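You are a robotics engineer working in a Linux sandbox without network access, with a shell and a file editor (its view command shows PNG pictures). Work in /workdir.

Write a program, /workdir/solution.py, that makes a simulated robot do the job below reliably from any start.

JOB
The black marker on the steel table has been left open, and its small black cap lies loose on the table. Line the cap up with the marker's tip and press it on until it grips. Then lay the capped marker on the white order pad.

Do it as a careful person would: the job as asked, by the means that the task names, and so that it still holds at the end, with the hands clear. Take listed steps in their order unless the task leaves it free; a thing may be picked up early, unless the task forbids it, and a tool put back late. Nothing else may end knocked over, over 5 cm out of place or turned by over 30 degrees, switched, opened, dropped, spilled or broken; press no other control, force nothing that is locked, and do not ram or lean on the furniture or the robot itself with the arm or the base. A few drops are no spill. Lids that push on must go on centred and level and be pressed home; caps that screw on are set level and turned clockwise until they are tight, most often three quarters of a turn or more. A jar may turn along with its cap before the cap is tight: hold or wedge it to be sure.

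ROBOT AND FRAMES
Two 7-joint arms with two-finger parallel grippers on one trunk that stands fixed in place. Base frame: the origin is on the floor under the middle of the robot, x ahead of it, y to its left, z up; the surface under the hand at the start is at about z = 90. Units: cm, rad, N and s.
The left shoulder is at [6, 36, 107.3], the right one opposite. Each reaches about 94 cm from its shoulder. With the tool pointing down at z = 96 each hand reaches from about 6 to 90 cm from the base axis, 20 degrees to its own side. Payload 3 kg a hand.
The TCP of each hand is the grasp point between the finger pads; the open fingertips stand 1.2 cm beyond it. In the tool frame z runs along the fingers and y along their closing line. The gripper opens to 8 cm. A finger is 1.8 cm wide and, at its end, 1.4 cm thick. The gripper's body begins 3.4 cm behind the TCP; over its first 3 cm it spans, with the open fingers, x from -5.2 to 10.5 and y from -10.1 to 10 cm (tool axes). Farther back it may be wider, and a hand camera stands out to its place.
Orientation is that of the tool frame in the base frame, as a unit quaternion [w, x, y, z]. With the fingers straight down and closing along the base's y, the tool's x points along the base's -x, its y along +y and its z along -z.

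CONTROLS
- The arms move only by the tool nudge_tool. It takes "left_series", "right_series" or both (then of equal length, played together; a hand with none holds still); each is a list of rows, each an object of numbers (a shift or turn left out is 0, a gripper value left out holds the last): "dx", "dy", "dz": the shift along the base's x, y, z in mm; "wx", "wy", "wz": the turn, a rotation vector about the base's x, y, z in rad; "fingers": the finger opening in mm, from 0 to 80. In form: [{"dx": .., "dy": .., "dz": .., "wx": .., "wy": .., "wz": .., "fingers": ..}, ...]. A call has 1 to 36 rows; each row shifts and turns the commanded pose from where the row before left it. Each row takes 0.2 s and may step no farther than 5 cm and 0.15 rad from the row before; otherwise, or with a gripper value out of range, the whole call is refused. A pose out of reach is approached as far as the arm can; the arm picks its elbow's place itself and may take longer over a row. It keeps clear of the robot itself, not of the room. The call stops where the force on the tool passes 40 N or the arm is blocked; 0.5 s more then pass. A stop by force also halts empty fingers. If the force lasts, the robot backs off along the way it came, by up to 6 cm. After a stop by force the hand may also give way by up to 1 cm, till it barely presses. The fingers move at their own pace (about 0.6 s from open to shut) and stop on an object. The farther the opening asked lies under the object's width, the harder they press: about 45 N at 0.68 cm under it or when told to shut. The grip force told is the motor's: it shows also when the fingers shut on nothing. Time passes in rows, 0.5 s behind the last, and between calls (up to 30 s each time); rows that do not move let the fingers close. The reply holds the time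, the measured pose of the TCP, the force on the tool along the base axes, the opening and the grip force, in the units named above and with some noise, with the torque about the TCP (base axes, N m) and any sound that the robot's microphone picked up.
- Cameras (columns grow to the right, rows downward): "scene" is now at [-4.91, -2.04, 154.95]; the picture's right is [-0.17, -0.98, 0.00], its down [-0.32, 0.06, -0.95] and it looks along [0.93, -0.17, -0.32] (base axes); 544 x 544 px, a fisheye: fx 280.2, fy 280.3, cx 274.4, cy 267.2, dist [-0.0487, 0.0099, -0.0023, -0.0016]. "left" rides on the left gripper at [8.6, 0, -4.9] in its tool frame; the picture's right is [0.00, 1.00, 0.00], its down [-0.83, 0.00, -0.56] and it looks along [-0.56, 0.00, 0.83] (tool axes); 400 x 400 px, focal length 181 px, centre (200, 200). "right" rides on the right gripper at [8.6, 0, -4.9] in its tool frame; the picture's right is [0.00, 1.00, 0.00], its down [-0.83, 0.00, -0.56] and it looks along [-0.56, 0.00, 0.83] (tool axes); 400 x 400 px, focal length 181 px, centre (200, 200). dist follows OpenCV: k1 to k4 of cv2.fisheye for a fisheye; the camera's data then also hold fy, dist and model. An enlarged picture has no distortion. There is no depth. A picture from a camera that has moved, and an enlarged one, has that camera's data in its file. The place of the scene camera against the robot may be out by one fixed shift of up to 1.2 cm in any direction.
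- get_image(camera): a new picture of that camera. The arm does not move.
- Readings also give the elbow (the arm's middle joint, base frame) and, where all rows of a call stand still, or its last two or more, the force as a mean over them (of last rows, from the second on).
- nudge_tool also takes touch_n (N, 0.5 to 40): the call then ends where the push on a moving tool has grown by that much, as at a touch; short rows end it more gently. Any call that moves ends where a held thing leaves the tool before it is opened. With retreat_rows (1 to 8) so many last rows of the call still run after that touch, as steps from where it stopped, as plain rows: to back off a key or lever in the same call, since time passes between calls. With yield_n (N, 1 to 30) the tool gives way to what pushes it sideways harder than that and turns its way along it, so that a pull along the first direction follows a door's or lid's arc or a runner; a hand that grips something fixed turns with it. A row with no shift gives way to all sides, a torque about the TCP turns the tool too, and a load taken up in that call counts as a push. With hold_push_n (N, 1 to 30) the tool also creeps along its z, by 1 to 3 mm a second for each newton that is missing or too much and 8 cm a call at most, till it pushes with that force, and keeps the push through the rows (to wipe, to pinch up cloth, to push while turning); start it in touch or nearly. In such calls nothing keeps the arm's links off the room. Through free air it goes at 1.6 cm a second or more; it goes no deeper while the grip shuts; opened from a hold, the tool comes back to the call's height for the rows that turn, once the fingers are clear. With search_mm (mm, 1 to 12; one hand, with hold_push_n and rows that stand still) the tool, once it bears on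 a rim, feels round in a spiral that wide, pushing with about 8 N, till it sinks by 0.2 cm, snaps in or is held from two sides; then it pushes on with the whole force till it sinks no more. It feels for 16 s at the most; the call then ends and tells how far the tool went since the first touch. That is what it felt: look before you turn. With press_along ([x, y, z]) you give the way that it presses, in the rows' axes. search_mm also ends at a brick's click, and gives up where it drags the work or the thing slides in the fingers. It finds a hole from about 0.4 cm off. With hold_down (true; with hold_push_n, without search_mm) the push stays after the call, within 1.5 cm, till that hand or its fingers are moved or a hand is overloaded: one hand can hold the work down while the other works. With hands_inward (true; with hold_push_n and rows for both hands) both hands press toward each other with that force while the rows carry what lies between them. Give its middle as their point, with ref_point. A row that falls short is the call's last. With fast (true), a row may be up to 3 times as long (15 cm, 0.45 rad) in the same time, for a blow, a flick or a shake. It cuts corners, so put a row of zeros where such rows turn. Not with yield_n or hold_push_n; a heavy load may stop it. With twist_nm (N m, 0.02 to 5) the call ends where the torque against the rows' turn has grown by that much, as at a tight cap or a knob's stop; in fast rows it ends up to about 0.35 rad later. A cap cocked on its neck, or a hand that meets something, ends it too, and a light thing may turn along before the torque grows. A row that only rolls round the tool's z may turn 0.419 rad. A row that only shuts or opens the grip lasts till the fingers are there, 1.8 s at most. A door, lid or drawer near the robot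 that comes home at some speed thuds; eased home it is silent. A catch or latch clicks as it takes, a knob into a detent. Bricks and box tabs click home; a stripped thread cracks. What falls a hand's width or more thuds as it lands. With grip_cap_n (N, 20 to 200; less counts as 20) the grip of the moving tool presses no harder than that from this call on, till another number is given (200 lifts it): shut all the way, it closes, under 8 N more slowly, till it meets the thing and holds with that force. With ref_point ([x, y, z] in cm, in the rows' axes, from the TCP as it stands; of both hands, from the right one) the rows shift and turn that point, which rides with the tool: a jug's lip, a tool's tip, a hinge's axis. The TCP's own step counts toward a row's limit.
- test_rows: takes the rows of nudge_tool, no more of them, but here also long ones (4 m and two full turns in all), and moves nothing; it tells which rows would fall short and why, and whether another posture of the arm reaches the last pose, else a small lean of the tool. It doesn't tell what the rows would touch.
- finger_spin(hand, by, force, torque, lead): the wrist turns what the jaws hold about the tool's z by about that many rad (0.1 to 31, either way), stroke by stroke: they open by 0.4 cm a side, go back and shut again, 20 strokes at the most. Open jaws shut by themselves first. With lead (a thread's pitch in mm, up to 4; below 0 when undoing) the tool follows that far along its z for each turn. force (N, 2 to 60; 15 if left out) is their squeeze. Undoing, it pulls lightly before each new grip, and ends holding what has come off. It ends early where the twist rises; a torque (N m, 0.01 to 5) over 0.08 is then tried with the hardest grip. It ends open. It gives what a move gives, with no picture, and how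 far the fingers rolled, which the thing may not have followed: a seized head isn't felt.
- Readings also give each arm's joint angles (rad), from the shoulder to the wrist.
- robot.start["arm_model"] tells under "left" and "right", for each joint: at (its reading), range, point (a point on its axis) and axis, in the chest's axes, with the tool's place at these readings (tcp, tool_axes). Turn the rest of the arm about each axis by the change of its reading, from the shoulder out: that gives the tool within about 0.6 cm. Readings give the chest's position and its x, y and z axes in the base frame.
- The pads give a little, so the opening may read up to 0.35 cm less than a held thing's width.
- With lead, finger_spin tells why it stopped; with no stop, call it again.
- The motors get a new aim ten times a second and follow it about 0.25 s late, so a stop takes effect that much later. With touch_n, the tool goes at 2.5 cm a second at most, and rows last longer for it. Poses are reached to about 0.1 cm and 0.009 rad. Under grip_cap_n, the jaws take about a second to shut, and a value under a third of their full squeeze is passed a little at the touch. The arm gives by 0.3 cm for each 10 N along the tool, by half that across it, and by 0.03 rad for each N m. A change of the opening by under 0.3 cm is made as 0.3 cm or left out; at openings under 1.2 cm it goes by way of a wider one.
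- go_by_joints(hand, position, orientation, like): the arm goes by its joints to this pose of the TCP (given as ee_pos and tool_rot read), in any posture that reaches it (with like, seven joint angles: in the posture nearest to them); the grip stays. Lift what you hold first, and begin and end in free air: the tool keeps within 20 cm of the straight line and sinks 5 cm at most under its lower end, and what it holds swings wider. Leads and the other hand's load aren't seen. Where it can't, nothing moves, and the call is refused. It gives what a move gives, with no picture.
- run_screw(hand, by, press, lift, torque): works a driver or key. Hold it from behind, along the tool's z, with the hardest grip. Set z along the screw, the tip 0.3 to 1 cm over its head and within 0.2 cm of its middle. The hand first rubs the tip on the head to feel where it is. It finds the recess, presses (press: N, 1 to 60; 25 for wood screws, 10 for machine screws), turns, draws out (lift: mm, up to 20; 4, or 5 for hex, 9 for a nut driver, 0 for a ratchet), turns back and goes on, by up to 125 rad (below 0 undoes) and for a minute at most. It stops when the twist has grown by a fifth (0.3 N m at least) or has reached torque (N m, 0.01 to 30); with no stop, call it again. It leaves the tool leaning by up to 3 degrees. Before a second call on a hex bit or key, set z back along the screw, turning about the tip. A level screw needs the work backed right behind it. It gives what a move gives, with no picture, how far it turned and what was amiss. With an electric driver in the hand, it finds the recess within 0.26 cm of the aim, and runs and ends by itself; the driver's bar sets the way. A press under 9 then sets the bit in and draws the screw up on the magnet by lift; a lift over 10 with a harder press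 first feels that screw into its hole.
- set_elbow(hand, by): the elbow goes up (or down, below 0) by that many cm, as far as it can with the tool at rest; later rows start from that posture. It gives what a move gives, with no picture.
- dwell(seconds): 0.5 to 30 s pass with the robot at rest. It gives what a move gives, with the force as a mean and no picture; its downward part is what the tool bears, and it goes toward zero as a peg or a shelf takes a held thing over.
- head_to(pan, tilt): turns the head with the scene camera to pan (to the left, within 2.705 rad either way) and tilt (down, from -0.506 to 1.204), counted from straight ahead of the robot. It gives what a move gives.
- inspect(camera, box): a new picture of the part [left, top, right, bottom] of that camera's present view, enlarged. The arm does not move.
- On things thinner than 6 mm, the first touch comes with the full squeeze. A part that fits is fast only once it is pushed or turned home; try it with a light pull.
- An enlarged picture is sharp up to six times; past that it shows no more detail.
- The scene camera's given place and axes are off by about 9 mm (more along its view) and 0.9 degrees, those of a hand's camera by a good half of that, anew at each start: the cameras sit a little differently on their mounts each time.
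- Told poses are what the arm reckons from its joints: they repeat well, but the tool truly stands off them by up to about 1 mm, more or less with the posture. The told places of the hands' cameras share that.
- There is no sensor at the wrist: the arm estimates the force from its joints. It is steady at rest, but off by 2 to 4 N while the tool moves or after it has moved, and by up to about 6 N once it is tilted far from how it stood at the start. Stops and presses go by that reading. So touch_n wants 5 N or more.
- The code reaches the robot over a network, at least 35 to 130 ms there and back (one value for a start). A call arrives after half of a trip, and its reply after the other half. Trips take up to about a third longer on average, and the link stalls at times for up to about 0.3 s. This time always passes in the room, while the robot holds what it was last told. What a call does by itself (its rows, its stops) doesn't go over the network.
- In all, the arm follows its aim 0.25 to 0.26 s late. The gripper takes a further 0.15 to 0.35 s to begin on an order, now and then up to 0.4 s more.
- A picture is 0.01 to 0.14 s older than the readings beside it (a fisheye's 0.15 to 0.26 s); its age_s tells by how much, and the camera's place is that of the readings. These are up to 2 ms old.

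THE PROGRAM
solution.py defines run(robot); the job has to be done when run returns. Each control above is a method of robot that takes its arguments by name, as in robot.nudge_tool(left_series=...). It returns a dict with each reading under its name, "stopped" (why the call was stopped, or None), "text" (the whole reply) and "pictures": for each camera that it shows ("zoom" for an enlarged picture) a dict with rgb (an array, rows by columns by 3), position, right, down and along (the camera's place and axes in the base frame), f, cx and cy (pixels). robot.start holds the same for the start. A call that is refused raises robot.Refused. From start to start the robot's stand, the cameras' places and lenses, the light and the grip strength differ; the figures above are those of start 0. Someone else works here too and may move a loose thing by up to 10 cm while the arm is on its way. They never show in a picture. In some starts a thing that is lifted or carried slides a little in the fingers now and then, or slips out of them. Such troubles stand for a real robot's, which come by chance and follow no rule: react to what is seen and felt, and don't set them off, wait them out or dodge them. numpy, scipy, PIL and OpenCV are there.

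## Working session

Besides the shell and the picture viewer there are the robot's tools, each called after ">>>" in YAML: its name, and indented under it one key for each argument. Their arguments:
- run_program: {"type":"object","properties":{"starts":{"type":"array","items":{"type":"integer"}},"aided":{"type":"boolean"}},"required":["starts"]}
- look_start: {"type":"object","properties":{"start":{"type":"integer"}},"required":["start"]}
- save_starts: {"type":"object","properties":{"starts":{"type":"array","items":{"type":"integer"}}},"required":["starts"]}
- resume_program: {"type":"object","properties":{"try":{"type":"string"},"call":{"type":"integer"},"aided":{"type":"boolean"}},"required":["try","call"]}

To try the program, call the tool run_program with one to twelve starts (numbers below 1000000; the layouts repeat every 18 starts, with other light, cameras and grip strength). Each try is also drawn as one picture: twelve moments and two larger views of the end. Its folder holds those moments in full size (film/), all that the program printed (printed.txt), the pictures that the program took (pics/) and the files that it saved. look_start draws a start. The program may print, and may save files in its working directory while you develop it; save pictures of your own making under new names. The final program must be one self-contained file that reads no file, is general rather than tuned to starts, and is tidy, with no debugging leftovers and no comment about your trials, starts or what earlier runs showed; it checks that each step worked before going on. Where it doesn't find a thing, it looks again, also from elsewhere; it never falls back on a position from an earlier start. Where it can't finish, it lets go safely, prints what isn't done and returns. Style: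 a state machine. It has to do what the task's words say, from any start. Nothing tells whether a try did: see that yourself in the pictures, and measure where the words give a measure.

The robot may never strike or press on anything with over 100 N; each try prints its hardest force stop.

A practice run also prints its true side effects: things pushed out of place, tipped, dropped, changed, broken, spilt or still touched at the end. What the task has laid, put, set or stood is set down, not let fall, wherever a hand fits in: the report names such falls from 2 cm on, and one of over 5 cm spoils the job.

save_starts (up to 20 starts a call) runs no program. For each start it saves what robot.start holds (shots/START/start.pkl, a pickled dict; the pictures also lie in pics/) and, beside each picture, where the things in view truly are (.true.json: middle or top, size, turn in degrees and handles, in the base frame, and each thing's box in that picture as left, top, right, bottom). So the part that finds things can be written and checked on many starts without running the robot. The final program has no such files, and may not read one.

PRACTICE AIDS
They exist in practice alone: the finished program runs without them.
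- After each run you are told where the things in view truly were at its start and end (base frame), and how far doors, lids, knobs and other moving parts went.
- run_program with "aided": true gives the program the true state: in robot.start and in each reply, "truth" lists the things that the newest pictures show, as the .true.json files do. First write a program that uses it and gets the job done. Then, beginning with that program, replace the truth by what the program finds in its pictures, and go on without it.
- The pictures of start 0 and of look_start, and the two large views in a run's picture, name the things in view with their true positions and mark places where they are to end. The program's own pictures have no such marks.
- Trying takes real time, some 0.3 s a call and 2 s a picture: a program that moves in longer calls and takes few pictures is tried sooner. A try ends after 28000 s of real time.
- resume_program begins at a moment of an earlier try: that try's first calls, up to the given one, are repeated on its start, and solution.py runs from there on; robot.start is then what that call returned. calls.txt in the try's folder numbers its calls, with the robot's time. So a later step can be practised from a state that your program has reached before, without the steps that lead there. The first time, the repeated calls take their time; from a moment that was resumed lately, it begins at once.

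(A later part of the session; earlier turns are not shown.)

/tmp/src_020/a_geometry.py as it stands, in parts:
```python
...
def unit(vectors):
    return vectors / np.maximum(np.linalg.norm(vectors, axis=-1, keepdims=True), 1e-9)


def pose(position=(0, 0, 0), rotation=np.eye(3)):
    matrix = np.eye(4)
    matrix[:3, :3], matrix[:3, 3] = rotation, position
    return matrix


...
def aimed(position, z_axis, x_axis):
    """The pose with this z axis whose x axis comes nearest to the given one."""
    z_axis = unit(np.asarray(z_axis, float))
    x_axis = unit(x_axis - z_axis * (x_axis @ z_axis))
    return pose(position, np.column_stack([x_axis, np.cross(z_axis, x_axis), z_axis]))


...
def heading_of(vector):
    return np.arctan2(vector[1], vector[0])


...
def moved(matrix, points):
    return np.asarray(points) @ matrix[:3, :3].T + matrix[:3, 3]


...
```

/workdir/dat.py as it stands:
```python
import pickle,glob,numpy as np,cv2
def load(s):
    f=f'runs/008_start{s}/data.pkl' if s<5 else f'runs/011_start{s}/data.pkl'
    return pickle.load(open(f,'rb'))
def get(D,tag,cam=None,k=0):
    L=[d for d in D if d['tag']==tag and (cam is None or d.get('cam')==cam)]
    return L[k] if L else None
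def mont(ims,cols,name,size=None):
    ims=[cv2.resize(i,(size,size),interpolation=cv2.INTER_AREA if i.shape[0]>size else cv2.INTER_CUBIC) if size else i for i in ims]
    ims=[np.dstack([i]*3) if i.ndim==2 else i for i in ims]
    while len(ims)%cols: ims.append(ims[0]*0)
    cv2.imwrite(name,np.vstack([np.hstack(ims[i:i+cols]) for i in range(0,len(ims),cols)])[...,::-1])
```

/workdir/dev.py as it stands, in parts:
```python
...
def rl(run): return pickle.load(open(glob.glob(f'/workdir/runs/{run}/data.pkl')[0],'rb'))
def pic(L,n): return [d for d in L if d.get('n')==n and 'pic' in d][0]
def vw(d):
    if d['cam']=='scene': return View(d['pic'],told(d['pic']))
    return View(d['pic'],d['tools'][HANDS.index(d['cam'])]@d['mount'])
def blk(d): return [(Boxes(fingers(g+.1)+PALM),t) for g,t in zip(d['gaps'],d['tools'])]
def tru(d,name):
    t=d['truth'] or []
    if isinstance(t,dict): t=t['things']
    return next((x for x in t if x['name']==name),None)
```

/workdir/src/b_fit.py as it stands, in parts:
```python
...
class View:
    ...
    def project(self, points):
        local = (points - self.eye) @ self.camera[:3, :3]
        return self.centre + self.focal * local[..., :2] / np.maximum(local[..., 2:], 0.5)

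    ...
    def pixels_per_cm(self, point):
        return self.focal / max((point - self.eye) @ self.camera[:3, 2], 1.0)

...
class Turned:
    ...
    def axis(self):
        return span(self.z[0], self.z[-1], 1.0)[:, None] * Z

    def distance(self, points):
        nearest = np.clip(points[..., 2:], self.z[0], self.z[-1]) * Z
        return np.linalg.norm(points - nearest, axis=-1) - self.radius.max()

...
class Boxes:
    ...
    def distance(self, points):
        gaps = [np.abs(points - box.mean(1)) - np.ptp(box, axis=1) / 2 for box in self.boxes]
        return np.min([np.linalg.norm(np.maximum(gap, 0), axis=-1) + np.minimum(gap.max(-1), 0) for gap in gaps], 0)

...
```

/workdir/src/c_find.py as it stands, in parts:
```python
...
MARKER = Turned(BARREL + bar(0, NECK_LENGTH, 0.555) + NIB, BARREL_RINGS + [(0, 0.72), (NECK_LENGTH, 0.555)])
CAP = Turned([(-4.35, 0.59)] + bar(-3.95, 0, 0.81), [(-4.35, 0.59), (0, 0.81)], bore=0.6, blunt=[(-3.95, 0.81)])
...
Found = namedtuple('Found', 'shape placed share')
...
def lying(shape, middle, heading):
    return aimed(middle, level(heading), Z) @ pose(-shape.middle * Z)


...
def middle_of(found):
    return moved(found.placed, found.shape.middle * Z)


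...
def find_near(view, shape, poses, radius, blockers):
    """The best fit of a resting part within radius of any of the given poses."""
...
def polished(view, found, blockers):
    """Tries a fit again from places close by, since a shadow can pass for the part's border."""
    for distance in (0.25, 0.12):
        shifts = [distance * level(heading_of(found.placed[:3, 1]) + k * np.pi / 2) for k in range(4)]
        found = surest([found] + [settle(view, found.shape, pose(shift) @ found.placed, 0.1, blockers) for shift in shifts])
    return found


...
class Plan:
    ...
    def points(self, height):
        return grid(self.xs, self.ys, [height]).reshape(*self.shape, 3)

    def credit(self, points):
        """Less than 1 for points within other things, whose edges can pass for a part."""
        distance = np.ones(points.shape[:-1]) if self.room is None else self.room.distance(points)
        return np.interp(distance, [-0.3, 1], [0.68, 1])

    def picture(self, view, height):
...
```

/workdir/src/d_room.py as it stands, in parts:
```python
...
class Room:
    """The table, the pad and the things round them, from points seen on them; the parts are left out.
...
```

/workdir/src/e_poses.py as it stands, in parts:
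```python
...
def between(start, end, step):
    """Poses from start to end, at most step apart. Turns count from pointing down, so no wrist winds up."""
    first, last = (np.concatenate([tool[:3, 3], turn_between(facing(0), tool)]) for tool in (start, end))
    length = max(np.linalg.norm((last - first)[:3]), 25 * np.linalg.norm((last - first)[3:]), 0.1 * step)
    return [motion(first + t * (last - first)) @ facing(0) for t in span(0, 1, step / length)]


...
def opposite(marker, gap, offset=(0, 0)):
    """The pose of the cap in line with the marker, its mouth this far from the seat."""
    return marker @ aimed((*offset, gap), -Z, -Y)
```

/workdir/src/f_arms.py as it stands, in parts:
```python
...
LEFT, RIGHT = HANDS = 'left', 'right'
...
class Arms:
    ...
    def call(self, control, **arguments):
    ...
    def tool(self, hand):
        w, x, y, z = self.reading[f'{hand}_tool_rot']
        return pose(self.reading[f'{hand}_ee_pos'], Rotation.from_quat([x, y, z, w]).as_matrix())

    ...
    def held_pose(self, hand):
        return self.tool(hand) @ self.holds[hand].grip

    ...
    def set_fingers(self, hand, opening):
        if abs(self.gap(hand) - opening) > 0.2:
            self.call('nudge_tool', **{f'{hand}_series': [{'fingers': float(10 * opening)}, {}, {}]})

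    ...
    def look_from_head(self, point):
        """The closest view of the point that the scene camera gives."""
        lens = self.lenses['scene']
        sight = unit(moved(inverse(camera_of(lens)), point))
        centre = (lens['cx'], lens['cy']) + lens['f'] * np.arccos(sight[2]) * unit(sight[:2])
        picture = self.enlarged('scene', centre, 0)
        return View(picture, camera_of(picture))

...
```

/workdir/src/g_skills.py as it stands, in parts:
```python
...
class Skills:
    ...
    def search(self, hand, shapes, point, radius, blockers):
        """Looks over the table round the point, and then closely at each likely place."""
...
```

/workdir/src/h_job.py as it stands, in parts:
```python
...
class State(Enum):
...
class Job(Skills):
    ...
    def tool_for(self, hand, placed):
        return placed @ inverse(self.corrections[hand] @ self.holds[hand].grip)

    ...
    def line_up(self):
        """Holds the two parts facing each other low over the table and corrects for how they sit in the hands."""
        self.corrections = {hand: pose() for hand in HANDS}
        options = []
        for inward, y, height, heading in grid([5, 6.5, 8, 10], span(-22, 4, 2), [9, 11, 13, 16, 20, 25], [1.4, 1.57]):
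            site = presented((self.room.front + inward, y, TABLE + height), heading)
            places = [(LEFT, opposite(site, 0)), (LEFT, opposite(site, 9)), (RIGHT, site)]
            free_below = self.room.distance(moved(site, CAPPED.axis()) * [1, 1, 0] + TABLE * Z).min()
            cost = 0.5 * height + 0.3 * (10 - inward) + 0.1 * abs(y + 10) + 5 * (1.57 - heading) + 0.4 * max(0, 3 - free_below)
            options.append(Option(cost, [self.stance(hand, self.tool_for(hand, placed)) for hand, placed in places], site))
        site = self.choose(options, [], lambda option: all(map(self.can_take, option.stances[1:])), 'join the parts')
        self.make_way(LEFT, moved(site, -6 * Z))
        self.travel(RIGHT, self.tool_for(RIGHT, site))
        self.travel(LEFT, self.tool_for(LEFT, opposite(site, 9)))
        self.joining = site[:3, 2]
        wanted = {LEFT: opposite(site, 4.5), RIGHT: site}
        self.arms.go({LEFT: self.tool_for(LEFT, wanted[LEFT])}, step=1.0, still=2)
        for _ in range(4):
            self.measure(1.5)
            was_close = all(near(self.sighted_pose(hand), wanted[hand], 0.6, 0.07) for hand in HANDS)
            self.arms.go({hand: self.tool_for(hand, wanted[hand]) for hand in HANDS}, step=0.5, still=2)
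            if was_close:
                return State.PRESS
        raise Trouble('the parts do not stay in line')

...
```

View /workdir/runs/026_start121/film.png

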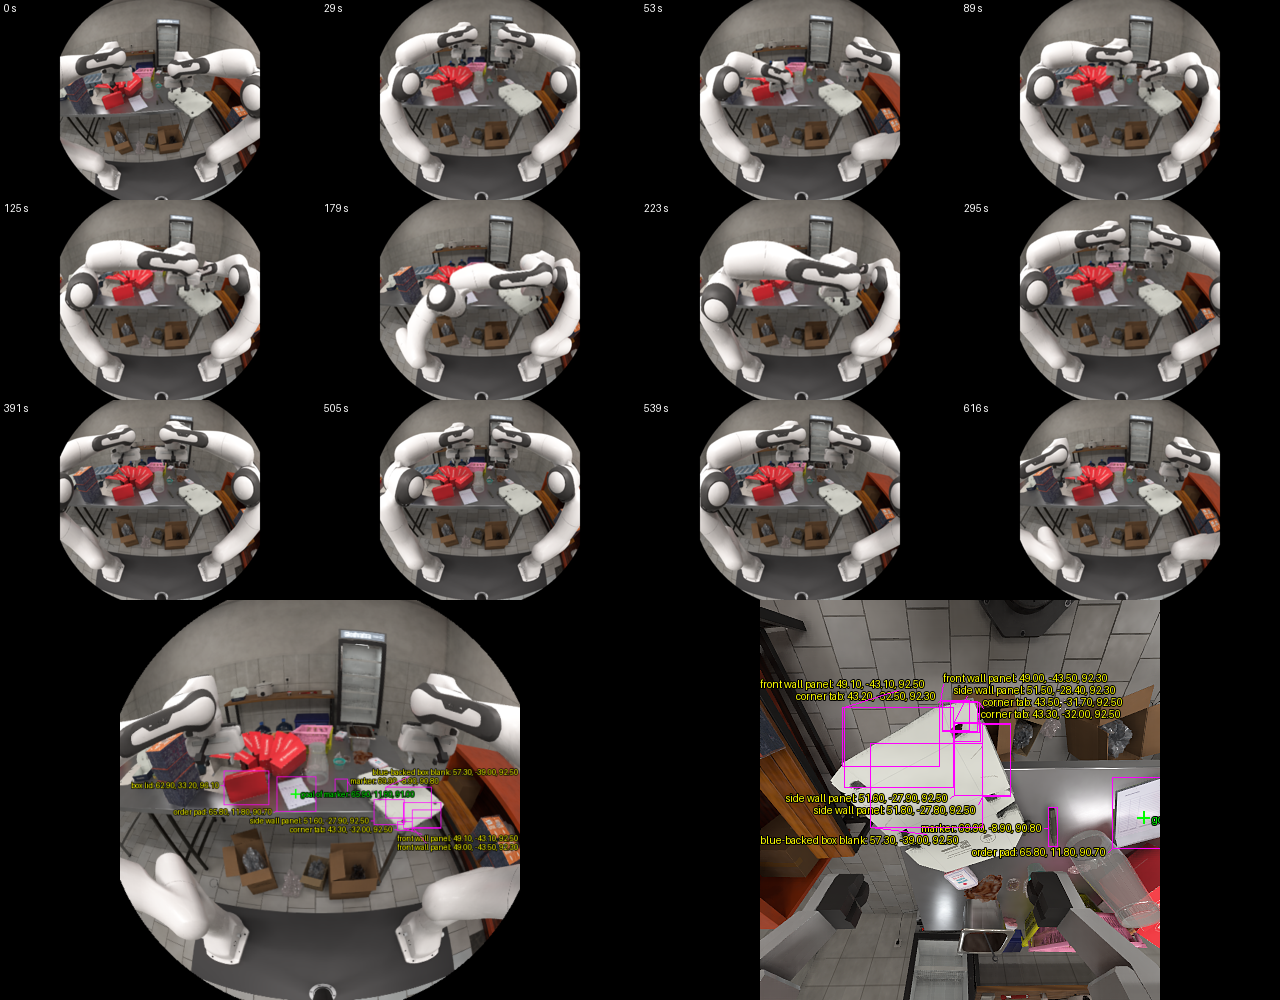

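```bash
cd /workdir; grep -v '^$' runs/026_start121/printed.txt | cut -c1-230 | sed -n '14,60p'; python - <<'E'
from dev import *
L=rl('026_start121')
last=None
for d in L:
    if 'pic' in d:
        t=tru(d,'marker cap')
        if t and t['centre']!=last: print(d['n'],d['cam'],t['centre'],t['yaw'],t['tilt'],t.get('box')); last=t['centre']
E
```

```text
  [36 #36] look_closely CAP [62.23 -5.96 92.19] stand sh 0.91 TRUE ker[69.3, -9.5, 90.7]-78.0/90 cap[62.1, -6.0, 92.1]-90.0/0 (0.2s)
  [38 #40] travel left [59.93 -6.93 98.8 ] r[ 0.  0. 23.] (0.1s)
  [38 #40] hover left cost 0.4 [62.24 -5.96 93.3 ] r[ 0.  0. 23.] open 4.0 usable True clear 0.5 (0.1s)
  [38 #41] look_closely CAP [62.2  -5.96 92.25] stand sh 0.91 TRUE ker[69.3, -9.5, 90.7]-78.0/90 cap[62.1, -6.0, 92.1]-90.0/0 (0.2s)
  [39 #45] travel left [59.91 -6.94 98.8 ] r[ 0.  0. 23.] (0.1s)
  [39 #45] hover left cost 0.4 [62.21 -5.96 93.3 ] r[ 0.  0. 23.] open 4.0 usable True clear 0.5 (0.1s)
  [42 #47] look_closely CAP [62.19 -5.99 92.27] stand sh 0.98 TRUE ker[69.3, -9.5, 90.7]-78.0/90 cap[62.1, -6.0, 92.1]-90.0/0 (0.2s)
  [46 #49] pick_up left gap 1.63 F 20.7 grip [-0.01  0.    3.21] [0.01 0.   1.  ] (1.1s)
  [46 #49] take_cap ==> TAKE_MARKER (1.1s)
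  [46 #52] choose route left [[62.0, -6.0, 97.0], [62.0, -6.0, 101.0], [62.0, 15.0, 101.0], [62.0, 15.0, 98.0]] clear 0.9 ends [0.89 3.87] (0.1s)
  [51 #55] travel left [62.06 15.47 98.  ] r[ 0.  0. 23.] (0.2s)
  [56 #59] travel right [ 65.78 -10.28  96.9 ] r[ 0.  0. 12.] (0.2s)
  [56 #59] hover right cost 0.2 [68.23 -9.75 91.4 ] r[ 0.  0. 12.] open 4.0 usable True clear 1.5 (0.5s)
  [56 #60] look_closely MARKER [69.44 -9.51 90.79] 12 sh 0.93 TRUE ker[69.3, -9.5, 90.7]-78.0/90 cap[62.0, 15.4, 96.9]-90.0/0 (0.5s)
  [58 #63] travel right [ 65.92 -10.29  96.9 ] r[ 0.  0. 12.] (0.1s)
  [58 #63] hover right cost 0.2 [68.37 -9.75 91.4 ] r[ 0.  0. 12.] open 4.0 usable True clear 1.5 (0.1s)
  [61 #65] look_closely MARKER [69.46 -9.53 90.81] 12 sh 0.72 TRUE ker[69.3, -9.5, 90.7]-78.0/90 cap[62.0, 15.4, 96.9]-90.0/0 (0.4s)
  [65 #67] pick_up right gap 1.39 F 20.9 grip [-4.55  0.    0.69] [-1.    0.    0.02] (1.5s)
  [65 #67] take_marker ==> LINE_UP (1.5s)
  [65 #74] choose route right [[68.0, -10.0, 95.0], [65.0, -10.0, 98.0], [58.0, -12.0, 98.0], [61.0, -12.0, 98.0]] clear 2.1 ends [2.08 2.48] (0.2s)
  [72 #77] travel right [ 60.55 -12.38  97.59] r[ 21. -21.  88.] (0.3s)
  [74 #79] travel left [ 60.51   3.04 104.2 ] r[-65.  -1.   0.] (0.2s)
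  [76 #80] call ['left_series'] stopped=stopped in row 3 (left hand): the held thing left the tool; the commanded pose is now the measured one heard=thud (0.0s)
LINE_UP: the part has slipped out of the left hand
  [80 #82] recover ==> TAKE_CAP (0.0s)
  [80 #85] choose route right [[60.0, -12.0, 98.0], [60.0, -12.0, 98.0], [65.0, -25.0, 98.0], [65.0, -25.0, 98.0]] clear 1.9 ends [2.42 3.4 ] (0.2s)
  [86 #88] travel right [ 65.06 -25.28  98.  ] r[0. 0. 0.] (0.3s)
  [89 #91] travel left [ 56.5   -0.28 114.  ] r[0. 0. 0.] (0.2s)
  [89 #92] find_parts CAP [52.34  0.56 90.35] -90 sh 0.76 | CAP [52.35  0.54 90.27] 89 sh 0.70 | CAP [51.66 -5.98 92.49] stand sh 0.41 (2.7s)
  [89 #93] find_parts CAP [53.07  2.61 91.08] 90 sh 0.34 | CAP [52.29  3.57 92.94] stand sh 0.34 | CAP [52.29  0.28 92.84] stand sh 0.28 (0.6s)
  [89 #94] find_parts CAP [52.17  0.3  92.93] stand sh 0.34 | CAP [52.86  2.6  91.4 ] -90 sh 0.30 | CAP [52.3   3.54 92.9 ] stand sh 0.25 (0.6s)
  [89 #95] find_parts CAP [50.79 -5.49 91.03] -179 sh 0.43 | CAP [49.31 -5.59 92.5 ] stand sh 0.19 | CAP [52.46 -5.48 92.62] stand sh 0.17 (0.5s)
  [89 #96] find_parts CAP [51.58  9.08 92.78] stand sh 0.34 | CAP [55.63  8.83 91.13] 114 sh 0.15 | CAP [55.07  7.63 92.03] stand sh 0.02 (0.7s)
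  [89 #97] find_parts CAP [ 73.49 -18.46  89.89] -8 sh 0.32 | CAP [ 66.36 -15.92  90.89] -128 sh 0.28 | CAP [ 70.77 -15.87  92.33] stand sh 0.25 (0.8s)
  [89 #98] find_parts CAP [ 74.7  -18.82  89.62] 170 sh 0.32 | CAP [ 65.4  -17.46  91.35] 28 sh 0.28 | CAP [ 70.29 -15.53  92.8 ] stand sh 0.26 (1.0s)
  [98 #101] travel right [ 65.06 -33.28  98.  ] r[0. 0. 0.] (0.1s)
  [100 #104] travel left [ 50.5   -8.28 119.  ] r[0. 0. 0.] (0.1s)
  [100 #105] find_parts CAP [ 48.95 -13.24  92.91] stand sh 0.86 | CAP [48.1  -3.54 90.58] -105 sh 0.66 | CAP [49.05 -5.45 89.7 ] 156 sh 0.61 (3.0s)
  [100 #106] find_parts CAP [ 48.95 -13.24  92.89] stand sh 0.50 | CAP [ 48.56 -13.62  90.25] -167 sh 0.44 | CAP [ 45.63 -12.39  90.98] 91 sh 0.36 (1.1s)
  [100 #107] find_parts CAP [47.97 -3.58 91.05] -106 sh 0.57 | CAP [48.75 -6.17 93.53] stand sh 0.40 | CAP [50.67 -3.79 92.33] stand sh 0.21 (0.8s)
  [100 #108] find_parts CAP [48.78 -5.33 91.86] 164 sh 0.62 | CAP [49.3  -6.15 93.31] stand sh 0.46 | CAP [48.7  -1.7  92.31] stand sh 0.17 (0.8s)
  [100 #109] find_parts CAP [ 48.54 -13.13  92.83] stand sh 0.52 | CAP [ 46.61 -12.36  91.07] 92 sh 0.42 | CAP [ 46.38 -15.65  90.12] 67 sh 0.27 (1.0s)
  [100 #110] find_parts CAP [ 65.57 -16.51  90.77] 28 sh 0.44 | CAP [ 62.96 -18.77  91.  ] -123 sh 0.43 | CAP [ 69.44 -15.69  91.25] -14 sh 0.30 (1.3s)
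  [100 #111] find_parts CAP [ 66.19 -16.57  90.24] 26 sh 0.44 | CAP [ 63.39 -19.04  90.9 ] -126 sh 0.36 | CAP [ 68.18 -15.98  92.18] stand sh 0.26 (1.3s)
  [100 #111] oriented CAP [ 48.95 -13.24  92.89] stand sh 0.68 TRUE ker[66.0, -33.2, 97.3]-91.0/90 (0.0s)
  [111 #114] travel right [ 65.06 -38.24  98.  ] r[0. 0. 0.] (0.1s)
  [115 #118] travel left [ 46.47 -13.24  98.92] r[0. 0. 0.] (0.1s)
4 scene [62.1, -6.0, 92.1] -90.0 0 None
60 right [62.0, 15.4, 96.9] -90.0 0 None
92 left [69.2, -16.0, 91.0] -100.0 90 None
```

```bash
cd /workdir; python - <<'E'
from dev import *
from PIL import Image
L=rl('026_start121')
ns=[d['n'] for d in L if 'pic' in d and tru(d,'marker cap') and d['n']>80]; print(ns)
ims=[]
for n in [92,97,98,110,111,ns[-1]]:
    d=pic(L,n); im=(255*(d['pic']['rgb']/255.)**0.7).astype('uint8').copy(); v=vw(d); u=v.project(np.array([69.2,-16,91.0]))
    cv2.circle(im,tuple(int(x) for x in u),int(3.5*v.pixels_per_cm(np.array([69.2,-16,91.0]))),(0,255,0),1)
    ims.append(cv2.resize(im,(480,480),interpolation=cv2.INTER_AREA))
Image.fromarray(np.vstack([np.hstack(ims[i:i+3]) for i in range(0,len(ims),3)])).save('v.png')
E
sed -n '76,84p' runs/026_start121/calls.txt
```

```text
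[92, 93, 94, 95, 96, 97, 98, 428, 429, 430, 431, 432, 433, 434, 435, 436, 437, 438, 439, 440, 441, 442, 444, 445, 446, 447, 448, 449, 450, 451, 565, 566, 567, 568, 569, 570, 571, 572, 573, 574, 576, 577, 578, 579, 580, 581, 582]
76 70.3 s nudge_tool
77 71.5 s nudge_tool
78 71.6 s test_rows
79 74.5 s nudge_tool
80 75.5 s nudge_tool
81 77.7 s nudge_tool
82 79.5 s nudge_tool
83 79.5 s test_rows
84 79.7 s test_rows
```

View /workdir/v.png

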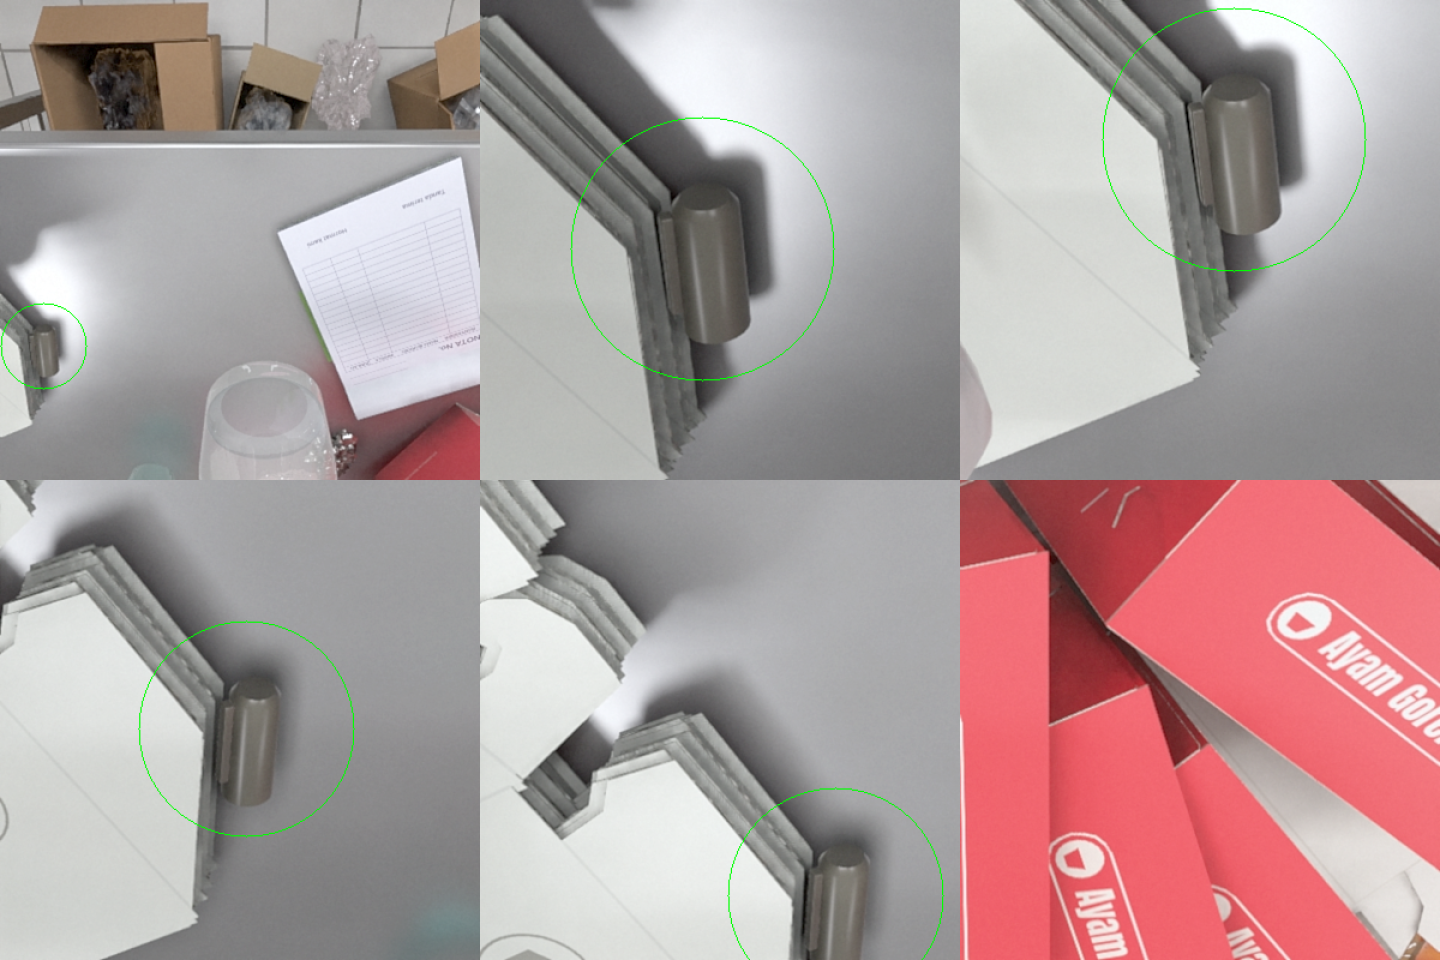

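```bash
cd /workdir; for f in $(grep -l "held thing left" runs/*/printed.txt); do r=$(basename $(dirname $f)); F=$(grep -m1 pick_up $f | grep -o 'F [0-9.]*'); grep -B1 -A1 "held thing left" $f | grep -v '^--' | cut -c1-100 | tr '\n' '|' | sed "s/stopped=stopped in//g; s/  */ /g" | cut -c1-420 | sed "s/^/$r $F /"; echo; done; echo; ls -d runs/*_start* | wc -l; grep -h -m1 pick_up runs/02[01]_*/printed.txt runs/01[5-9]_*/printed.txt runs/026*/printed.txt | grep -o 'F [0-9.]*' | cut -c3-4 | sort -n | tr '\n' ' '
```

```text
011_start14  14.8 capheld | ker [75.4, -6.6, 90.8] -78.0 90 | cap [62.1, -6.0, 97.8] -90.0 0 in [0. 0.01 1.21]|move 16.6 left [59.43, 9.03, 102.46] F [-0.2, -1.5, -0.9] gap 0.0 19.1 stop: stopped in row 6 (left |19.6 markfar | ker [75.4, -6.6, 90.8] -78.0 90 | cap [60.2, 4.2, 92.8] -119.0 0 in [-0.8 -4.84 9.|grip 27.4 right [70.02, -7.71, 91.44] F [0.7, 0.7, -0.1] gap 1.39 24.4 stop: None {}|move 28.7 right [70.0, -7.73, 97.96] F

011_start9  grip 27.3 right [69.61, -17.56, 91.42] F [0.1, -1.9, 1.0] gap 1.37 31.2 stop: None {}|move 28.5 right [69.57, -17.6, 97.92] F [-2.2, 0.1, -0.5] gap 0.0 24.0 stop: stopped in row 3 (right|28.5 markheld | ker [74.2, -16.1, 90.8] -71.0 90 in [-4.85 -0.01 7.13] | cap [58.3, 10.6, 102.8] -|

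019_start15 F 29.5  [49 #42] take_cap ==> TAKE_MARKER (0.6s)| [52 #46] call ['left_series'] row 9 (left hand): the held thing left the tool; |TAKE_MARKER: the part has slipped out of the left hand| [118 #116] take_cap ==> TAKE_MARKER (0.7s)| [124 #123] call ['left_series'] row 13 (left hand): the held thing left the too|TAKE_MARKER: the part has slipped out of the left hand|

019_start9 F 31.9  [50 #44] take_cap ==> TAKE_MARKER (0.6s)| [52 #48] call ['left_series'] row 9 (left hand): the held thing left the tool; |TAKE_MARKER: the part has slipped out of the left hand|

020_start105 F 36.5  [79 #79] hover right cost 14.6 [ 70.15 -10.21 91.4 ] r[ 0. 0. 12.] open 2.8 usable False clear -| [86 #82] call ['right_series'] row 5 (right hand): the held thing left the tool|TAKE_MARKER: the part has slipped out of the right hand|

024_start10 F 27.0  [465 #705] hover right cost 14.9 [74.21 -6.28 91.61] r[ 2. -17. 13.] open 4.0 usable False clear| [471 #708] call ['right_series'] row 4 (right hand): the held thing left the to|TAKE_MARKER: the part has slipped out of the right hand|

025_start10 F 27.3  [384 #436] travel right [68.65 -8.05 99.54] r[ 21. -21. 88.] (0.1s)| [386 #438] call ['left_series'] row 7 (left hand): the held thing left the tool|LINE_UP: the part has slipped out of the left hand|

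026_start121 F 20.7  [74 #79] travel left [ 60.51 3.04 104.2 ] r[-65. -1. 0.] (0.2s)| [76 #80] call ['left_series'] row 3 (left hand): the held thing left the tool; |LINE_UP: the part has slipped out of the left hand|


87
19 20 20 21 22 22 23 23 24 25 26 26 26 27 27 29 31 31 31 31 32 34 35 35 36 36 36 37 37 38 41 42 43 44 44 45 
```

```bash
cd /workdir; cat > t_capfit.py <<'E'
from dev import *
L=rl('026_start121')
r=[d for d in L if 'room' in d][0]
room=Room(r['room'].astype(float),r['pad'],[Found(s,p,1) for s,p in zip((MARKER,CAP),r['parts'])])
c=np.array([69.2,-16,90.9])
print('front',room.front,'dist',room.distance(moved(lying(CAP,c,np.radians(-10)),CAP.axis())))
for n in [92,97,98,105,110,111]:
    d=pic(L,n); v=vw(d)
    for h in (-10,170):
        f=find_near(v,CAP,[lying(CAP,c,np.radians(h))],1.0,blk(d)); f=polished(v,f,blk(d))
        print(n,h,middle_of(f),round(np.degrees(heading_of(f.placed[:3,2]))),round(f.share,2), round(v.pixels_per_cm(c),1))
E
python t_capfit.py; cat src/b_fit.py
```

```text
front 54.05800041198731 dist [ 0.61 -0.05 -0.53 -0.31  0.05 -0.53]
92 -10 [ 69.17 -15.4   90.94] -7 0.41 10.4
92 170 [ 69.07 -15.24  91.27] 173 0.33 10.4
97 -10 [ 68.26 -14.91  91.78] -9 0.37 31.5
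97 170 [ 69.   -15.55  90.72] 170 0.32 31.5
98 -10 [ 68.61 -15.18  91.33] -10 0.44 31.5
98 170 [ 67.52 -14.1   92.93] 170 0.34 31.5
105 -10 [ 69.01 -16.16  91.71] -17 0.69 7.3
105 170 [ 69.79 -15.93  90.91] 174 0.8 7.3
110 -10 [ 70.24 -16.06  90.38] -10 0.69 25.8
110 170 [ 68.61 -15.62  92.35] 170 0.6 25.8
111 -10 [ 68.63 -15.65  92.28] -10 0.77 25.8
111 170 [ 68.23 -15.29  92.67] 170 0.58 25.8
# ---------------------------------------------------------------------------------------------
# Pictures, and the fitting of outlines to them
# ---------------------------------------------------------------------------------------------
Outline = namedtuple('Outline', 'points across darker')
Outline.__doc__ = """Points on edges, the directions across them, and whether the side behind is darker (1),
brighter (-1) or either (0)."""


def blurred(image, sigma):
    return cv2.GaussianBlur(image, (0, 0), sigma)


def sampled(image, pixels):
    """The image's values at these places (any array of column, row); zero outside it."""
    flat = pixels.reshape(-1, 2).astype(np.float32)
    rows = np.pad(flat, ((0, 1000 - len(flat) % 1000), (0, 0))).reshape(-1, 1000, 2)
    values = cv2.remap(image, rows, None, cv2.INTER_LINEAR)
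    return values.reshape(-1, *image.shape[2:])[:len(flat)].reshape(pixels.shape[:-1] + image.shape[2:])


class View:
    """One picture and the pose of the camera that took it."""

    def __init__(self, picture, camera):
        self.camera = camera
        self.focal = picture['f']
        self.centre = np.array([picture['cx'], picture['cy']]) - 0.5
        self.rgb = blurred(np.asarray(picture['rgb'], np.float32)[..., :3], 0.9)
        self.size = np.array(self.rgb.shape[1::-1])
        self.grey = self.rgb.mean(2)
        d_row, d_column = np.gradient(self.rgb, axis=(0, 1))
        energy = (d_row ** 2 + d_column ** 2).mean(2)
        self.noise = max(0.3, np.sqrt(np.percentile(energy, 35)))
        slopes = np.dstack([d_column.mean(2), d_row.mean(2)]) * np.sqrt(energy)[..., None]
        directions = np.dstack([(d_column ** 2 - d_row ** 2).mean(2), 2 * (d_column * d_row).mean(2), slopes])
        self.directions = directions / (energy + (2 + 2 * self.noise) ** 2)[..., None]
        self.softened = {}

    @property
    def eye(self):
        return self.camera[:3, 3]

    def project(self, points):
        local = (points - self.eye) @ self.camera[:3, :3]
        return self.centre + self.focal * local[..., :2] / np.maximum(local[..., 2:], 0.5)

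    def shows(self, pixels, border=3):
        return ((pixels > border) & (pixels < self.size - 1 - border)).all(-1)

    def pixels_per_cm(self, point):
        return self.focal / max((point - self.eye) @ self.camera[:3, 2], 1.0)

    def trace(self, outline, placed):
        """Where a placed outline lies in the picture, and its normals there."""
        points = moved(placed, outline.points)
        across = outline.across @ placed[:3, :3].T
        along = unit(np.cross(across, points - self.eye))
        pixels = self.project(points)
        normals = unit(self.project(points + 0.01 * along) - pixels) @ [[0, 1], [-1, 0]]
        outward = ((self.project(points + 0.01 * across) - pixels) * normals).sum(-1, keepdims=True)
        return pixels, normals * np.sign(outward)

    def support(self, outline, placed, shifts, slack):
        """For each shift of the outline, how well edges of the same direction run within slack cm of it."""
        if not len(outline.points):
            return np.zeros(len(shifts))
        points = moved(placed, outline.points)
        sigma = max(1, round(slack * self.pixels_per_cm(points.mean(0))))
        if sigma not in self.softened:
            soft = blurred(self.directions, sigma) - 0.7 * blurred(self.directions, 3 * sigma)
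            self.softened[sigma] = soft * np.sqrt(sigma)
        nx, ny = self.trace(outline, placed)[1].T
        found = sampled(self.softened[sigma], self.project(points + shifts[:, None]))
        wanted = np.column_stack([nx * nx - ny * ny, 2 * nx * ny, outline.darker * nx, outline.darker * ny])
        return (found * wanted).sum(2).mean(1)

    def edges_near(self, outline, placed, reach):
        """For each point of the outline, the best edge within reach cm: pixel, normal and weight."""
        pixels, normals = self.trace(outline, placed)
        reach = max(2.5, reach * self.pixels_per_cm(moved(placed, outline.points.mean(0))))
        steps = np.arange(-int(reach) - 3, int(reach) + 4)
        beside = (normals @ [[0, 1], [-1, 0]])[:, None, None] * np.array([-3, -1.5, 0, 1.5, 3])[:, None]
        places = (pixels[:, None] + normals[:, None] * steps[:, None])[:, :, None] + beside
        profile = sampled(self.rgb, places).mean(2)
        slope = (profile[:, 2:] - profile[:, :-2]) / 2
        strength = np.sqrt((slope ** 2).mean(2))
        before, peak, after = strength[:, :-2], strength[:, 1:-1], strength[:, 2:]
        steps = steps[2:-2]
        quality = peak / (peak + 1.5 + 2 * self.noise) * (peak >= before) * (peak > after)
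        quality *= (peak > 0.5 + self.noise) & self.shows(places[:, 2:-2, 2])
        quality *= np.where(slope[:, 1:-1].mean(2) * outline.darker[:, None] < 0, 0.5, 1.0)
        best = np.arange(len(pixels)), (quality * np.exp(-0.7 * (steps / reach) ** 2)).argmax(1)
        bend = np.minimum(before[best] - 2 * peak[best] + after[best], -1e-6)
        offset = steps[best[1]] + np.clip(0.5 * (before[best] - after[best]) / bend, -0.5, 0.5)
        return pixels + normals * offset[:, None], normals, quality[best] * self.shows(pixels)


Sighting = namedtuple('Sighting', 'view shape placed')


def outlines_of(sightings, blockers=()):
    """The visible outline of each sighting; the others in its view and the blockers may hide parts."""
    outlines = []
    for sighting in sightings:
        others = [(other.shape, other.placed) for other in sightings
                  if other.view is sighting.view and other is not sighting]
        outline = sighting.shape.outline(moved(inverse(sighting.placed), sighting.view.eye))
        points = moved(sighting.placed, outline.points)
        seen = sighting.view.shows(sighting.view.project(points))
        rays = points[:, None] + unit(sighting.view.eye - points)[:, None] * span(0.2, 9, 0.25)[:, None]
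        for shape, placed in others + list(blockers):
            seen &= ~shape.contains(moved(inverse(placed), rays), 0.04).any(1)
        outlines.append(Outline(*(part[seen] for part in outline)))
    return outlines


def fit(sightings_at, spread, reaches, blockers=(), start=0.0):
    """Finds the numbers for which sightings_at(numbers) lies on the pictures' edges.

    spread says how far from zero each number is expected, and reaches how far edges are sought in each
    round. Also returns, for each sighting, the share of its outline that found an edge.
    """
    spread = np.asarray(spread, float)
    numbers = np.zeros(len(spread)) + start
    for reach in reaches:
        sightings = sightings_at(numbers)
        outlines = outlines_of(sightings, blockers)
        used = [k for k, outline in enumerate(outlines) if len(outline.points) >= 5]
        if not used:
            return numbers, np.zeros(len(sightings))
        edges = [sightings[k].view.edges_near(outlines[k], sightings[k].placed, reach) for k in used]
        owner = np.concatenate([np.full(len(outlines[k].points), k) for k in used])
        targets, normals, weights = (np.concatenate(part) for part in zip(*edges))
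        scale = np.array([max(0.7, 0.25 * reach * s.view.pixels_per_cm(s.placed[:3, 3])) for s in sightings])[owner]

        def misses(values):
            now = sightings_at(values)
            pixels = [now[k].view.project(moved(now[k].placed, outlines[k].points)) for k in used]
            return ((np.concatenate(pixels) - targets) * normals).sum(1) / scale

        miss = misses(numbers)
        slopes = np.column_stack([(misses(numbers + step) - miss) / 0.01 for step in 0.01 * np.diag(spread)])
        change = np.zeros(len(spread))
        for _ in range(6):
            weighted = slopes.T * (0.5 * weights / (1 + (miss + slopes @ change) ** 2 / 2))
            change = -np.linalg.solve(weighted @ slopes + np.eye(len(spread)), weighted @ miss + numbers / spread)
        numbers = numbers + change * spread
    on_edge = (np.abs(misses(numbers)) < 1.8) * np.minimum(1, weights / 0.4)
    return numbers, np.array([on_edge[owner == k].mean() if k in used else 0.0 for k in range(len(sightings))])


# ---------------------------------------------------------------------------------------------
# Shapes
# ---------------------------------------------------------------------------------------------
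class Turned:
    """A body of revolution about its z axis, given as (z, radius) from the rear end to the working end.

    Its rings show as lines wherever they are in view, its blunt rings only against the background.
    """

    def __init__(self, profile, rings, bore=0.0, blunt=()):
        self.z, self.radius = np.array(profile, float).T
        self.bore = bore
        self.length = float(self.z[-1] - self.z[0])
        self.middle = (self.z[0] + self.z[-1]) / 2
        sides = []
        for (z0, r0), (z1, r1) in zip(profile, profile[1:]):
            count = int((z1 - z0) / 0.16)
            sides += [(z0 + (z1 - z0) * t, r0 + (r1 - r0) * t, (r1 - r0) / (z1 - z0))
                      for t in (np.arange(count) + 0.5) / max(count, 1)]
        self.sides = np.array(sides)
        self.rings = np.array([(z, r, angle, (z, r) not in blunt) for z, r in [*rings, *blunt, (self.z[-1], bore)]
                               for angle in np.linspace(0, 2 * np.pi, int((72 if r == bore else 36) * r), endpoint=False)])

    def contains(self, points, margin=0.0):
        z = points[..., 2]
        within = (z > self.z[0] - margin) & (z < self.z[-1] + margin)
        return within & (np.hypot(points[..., 0], points[..., 1]) < np.interp(z, self.z, self.radius) + margin)

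    def axis(self):
        return span(self.z[0], self.z[-1], 1.0)[:, None] * Z

    def distance(self, points):
        nearest = np.clip(points[..., 2:], self.z[0], self.z[-1]) * Z
        return np.linalg.norm(points - nearest, axis=-1) - self.radius.max()

    def outline(self, eye):
        z, radius, slope = np.tile(self.sides, (2, 1)).T
        cosine = (radius + slope * (eye[2] - z)) / max(np.hypot(eye[0], eye[1]), 1e-3)
        angle = heading_of(eye) + np.repeat([1, -1], len(self.sides)) * np.arccos(np.clip(cosine, -1, 1))
        points = np.column_stack([radius * np.cos(angle), radius * np.sin(angle), z])[np.abs(cosine) < 1]
        along = np.column_stack([slope * np.cos(angle), slope * np.sin(angle), z * 0 + 1])[np.abs(cosine) < 1]
        z, radius, angle, sharp = self.rings.T
        on_ring = np.append(np.zeros(len(points), bool), sharp > 0)
        points = np.vstack([points, np.column_stack([radius * np.cos(angle), radius * np.sin(angle), z])])
        along = np.vstack([along, np.column_stack([-np.sin(angle), np.cos(angle), z * 0])])
        to_eye = unit(eye - points)
        across = unit(np.cross(along, to_eye))
        depths = 0.05 * np.arange(1, 36) + 0.004 * np.arange(1, 36) ** 2
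        rays = points[:, None] + to_eye[:, None] * np.concatenate([depths, [0], -depths])[:, None]
        ahead, behind = (self.contains(rays + side * across[:, None]).any(1) for side in (0.06, -0.06))
        hidden = self.contains(rays[:, :len(depths)], -0.015).any(1)
        clear = ~hidden & (np.linalg.norm(np.cross(unit(along), to_eye), axis=1) > 0.25)
        seen = clear & (on_ring | (ahead != behind))
        on_bore = on_ring & np.isclose(np.hypot(*points.T[:2]), self.bore)
        darker = np.where(on_bore, np.sign((across * points)[:, :2].sum(1)), behind.astype(int) - ahead)
        return Outline(points[seen], across[seen], darker[seen])


class Lines:
    """Straight edges, each given as start, end, the direction across it and which side is darker."""

    def __init__(self, lines, step):
        parts = [(np.add(start, t * np.subtract(end, start)), across, darker) for start, end, across, darker in lines
                 for t in np.linspace(0, 1, int(np.linalg.norm(np.subtract(end, start)) / step) + 1)]
        self.edges = Outline(*(np.array(part, float) for part in zip(*parts)))

    def contains(self, points, margin=0.0):
        return np.zeros(points.shape[:-1], bool)

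    def outline(self, eye):
        return self.edges


class Boxes:
    """A solid made of boxes, each given as its ranges in x, y and z."""

    def __init__(self, boxes):
        self.boxes = np.array(boxes, float)

    def distance(self, points):
        gaps = [np.abs(points - box.mean(1)) - np.ptp(box, axis=1) / 2 for box in self.boxes]
        return np.min([np.linalg.norm(np.maximum(gap, 0), axis=-1) + np.minimum(gap.max(-1), 0) for gap in gaps], 0)

    def contains(self, points, margin=0.0):
        return np.any([((points >= box[:, 0] - margin) & (points <= box[:, 1] + margin)).all(-1)
                       for box in self.boxes], 0)

    def surface(self, step):
        points = [(grid(*(span(low, high, step) for low, high in box)), box) for box in self.boxes]
        return np.vstack([p[np.isclose(p[:, :, None], box).any((1, 2))] for p, box in points])
```

```bash
cd /workdir; python - <<'E'
from dev import *
import re
for run in ['019_start9','019_start15','025_start10','026_start121']:
    txt=open(f'runs/{run}/printed.txt').read().split('\n'); L=rl(run)
    for i,l in enumerate(txt):
        if 'held thing left' in l and 'left_series' in l:
            n=int(re.search(r'#(\d+)',l).group(1))
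            d=next(d for d in L if 'pic' in d and d['n']>n and tru(d,'marker cap')); t=tru(d,'marker cap')
            nxt=[x for x in txt[i:i+8] if 'route left' in x][:1]
            print(run,n,l.split('heard=')[1][:8],t['centre'],t['tilt'],'|',[x[:110] for x in txt[i-2:i] if 'left' in x],nxt)
E
grep -A12 -m1 "^80 " runs/026_start121/calls.txt | head -3; ls runs/026_start121 runs/026_start121/film
```

```text
019_start9 48 None (0. [59.4, 7.5, 92.8] 0 | ['  [50 #44] pick_up left gap 1.73 F 31.9 grip [0.04 0.   3.39] [0.01 0.   1.  ] (0.6s)'] []
019_start15 46 None (0. [58.5, 17.6, 90.9] 90 | ['  [49 #42] pick_up left gap 1.72 F 29.5 grip [0.01 0.   3.34] [0. 0. 1.] (0.6s)'] []
019_start15 123 thud (0. [61.9, 8.5, 91.4] 90 | ['  [118 #116] pick_up left gap 1.6 F 28.8 grip [0.8 0.  2.6] [0.7  0.   0.71] (0.7s)'] []
025_start10 438 None (0. [69.4, 8.4, 91.5] 90 | ['  [383 #434] travel left [ 69.62  15.57 100.  ] r[ 0.  0. 23.] (0.2s)'] []
026_start121 80 thud (0. [69.2, -16.0, 91.0] 90 | ['  [74 #79] travel left [ 60.51   3.04 104.2 ] r[-65.  -1.   0.] (0.2s)'] []
80 75.5 s nudge_tool
81 77.7 s nudge_tool
82 79.5 s nudge_tool
runs/026_start121:
calls.txt
data.pkl
film
film.png
pics
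printed.txt
solution.py

runs/026_start121/film:
00_0s.png
01_29s.png
02_53s.png
03_89s.png
04_125s.png
05_179s.png
06_223s.png
07_295s.png
08_391s.png
09_505s.png
10_539s.png
11_616s.png
```

```bash
cd /workdir; cp -r src /tmp/src_026; python - <<'E'
def edit(p,*pairs):
    s=open(p).read()
    for a,b in pairs:
        assert s.count(a)==1,a
        s=s.replace(a,b)
    open(p,'w').write(s)
edit('src/c_find.py',('''        """Less than 1 for points within other things, whose edges can pass for a part."""
        distance = np.ones(points.shape[:-1]) if self.room is None else self.room.distance(points)
        return np.interp(distance, [-0.3, 1], [0.68, 1])
''','''        """Less than 1 for points off the table or within other things, whose edges can pass for a part."""
        if self.room is None:
            return np.ones(points.shape[:-1])
        on_table = np.interp(points[..., 0] - self.room.front, [-1, 0.5], [0.4, 1])
        return on_table * np.interp(self.room.distance(points), [-0.3, 1], [0.68, 1])
'''))
edit('src/e_poses.py',('''    return marker @ aimed((*offset, gap), -Z, -Y)
''','''    return marker @ aimed((*offset, gap), -Z, -Y)


def waiting(marker):
    """The pose from which the cap comes level toward the marker's tip."""
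    return pose(4.5 * unit(marker[:3, 2] * [1, 1, 0])) @ opposite(marker, 4.5)
'''))
edit('src/h_job.py',("(LEFT, opposite(site, 9)), (RIGHT","(LEFT, waiting(site)), (RIGHT"),("self.tool_for(LEFT, opposite(site, 9))","self.tool_for(LEFT, waiting(site))"),
("[9, 11, 13, 16, 20, 25], [1.4","[7.5, 9, 11, 13, 16, 20, 25], [1.4"))
E
cat > sc_drop.py <<'E'


def scenario(job):
    """Dev: the cap falls out of the fingers on its way to the marker, three times."""
    arms = job.arms
    rng = np.random.default_rng(int(abs(arms.robot.start['left_ee_pos'][0]) * 100))
    old, state = arms.move, dict(n=0, part=rng.uniform(0.5, 1.0))
    def move(goals, **k):
        if list(goals) == [LEFT] and len(job.holds) == 2 and state['n'] < 3 and goals[LEFT][2, 2] > -0.8 or \
           list(goals) == [LEFT] and len(job.holds) == 2 and state['n'] < 3 and k.get('step') == 1.0 and job.joining is not None:
            ps = between(arms.tool(LEFT), goals[LEFT], 0.5)
            old({LEFT: ps[min(len(ps) - 1, int(rng.uniform(0.7, 1.1) * len(ps)))]}, **k)
            at = middle_of(Found(CAP, arms.held_pose(LEFT), 0))
            state['n'] += 1
            arms.set_fingers(LEFT, 2.2); arms.set_fingers(LEFT, 0)
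            arms.look_from_head(at); 
            t = arms.call('get_image', camera='left')['truth']; t = t['things'] if isinstance(t, dict) else t
            print('DROPPED from', at, [(x['centre'], x['tilt']) for x in t if x['name'] == 'marker cap'])
            job.setbacks.clear(); job.visits.clear(); job.visits[State.PREPARE] = 1
            return old({LEFT: arms.tool(LEFT)})
        return old(goals, **k)
    arms.move = move
    job.run()
E
./build.sh sc_drop.py
```

```text
1750 solution.py
```

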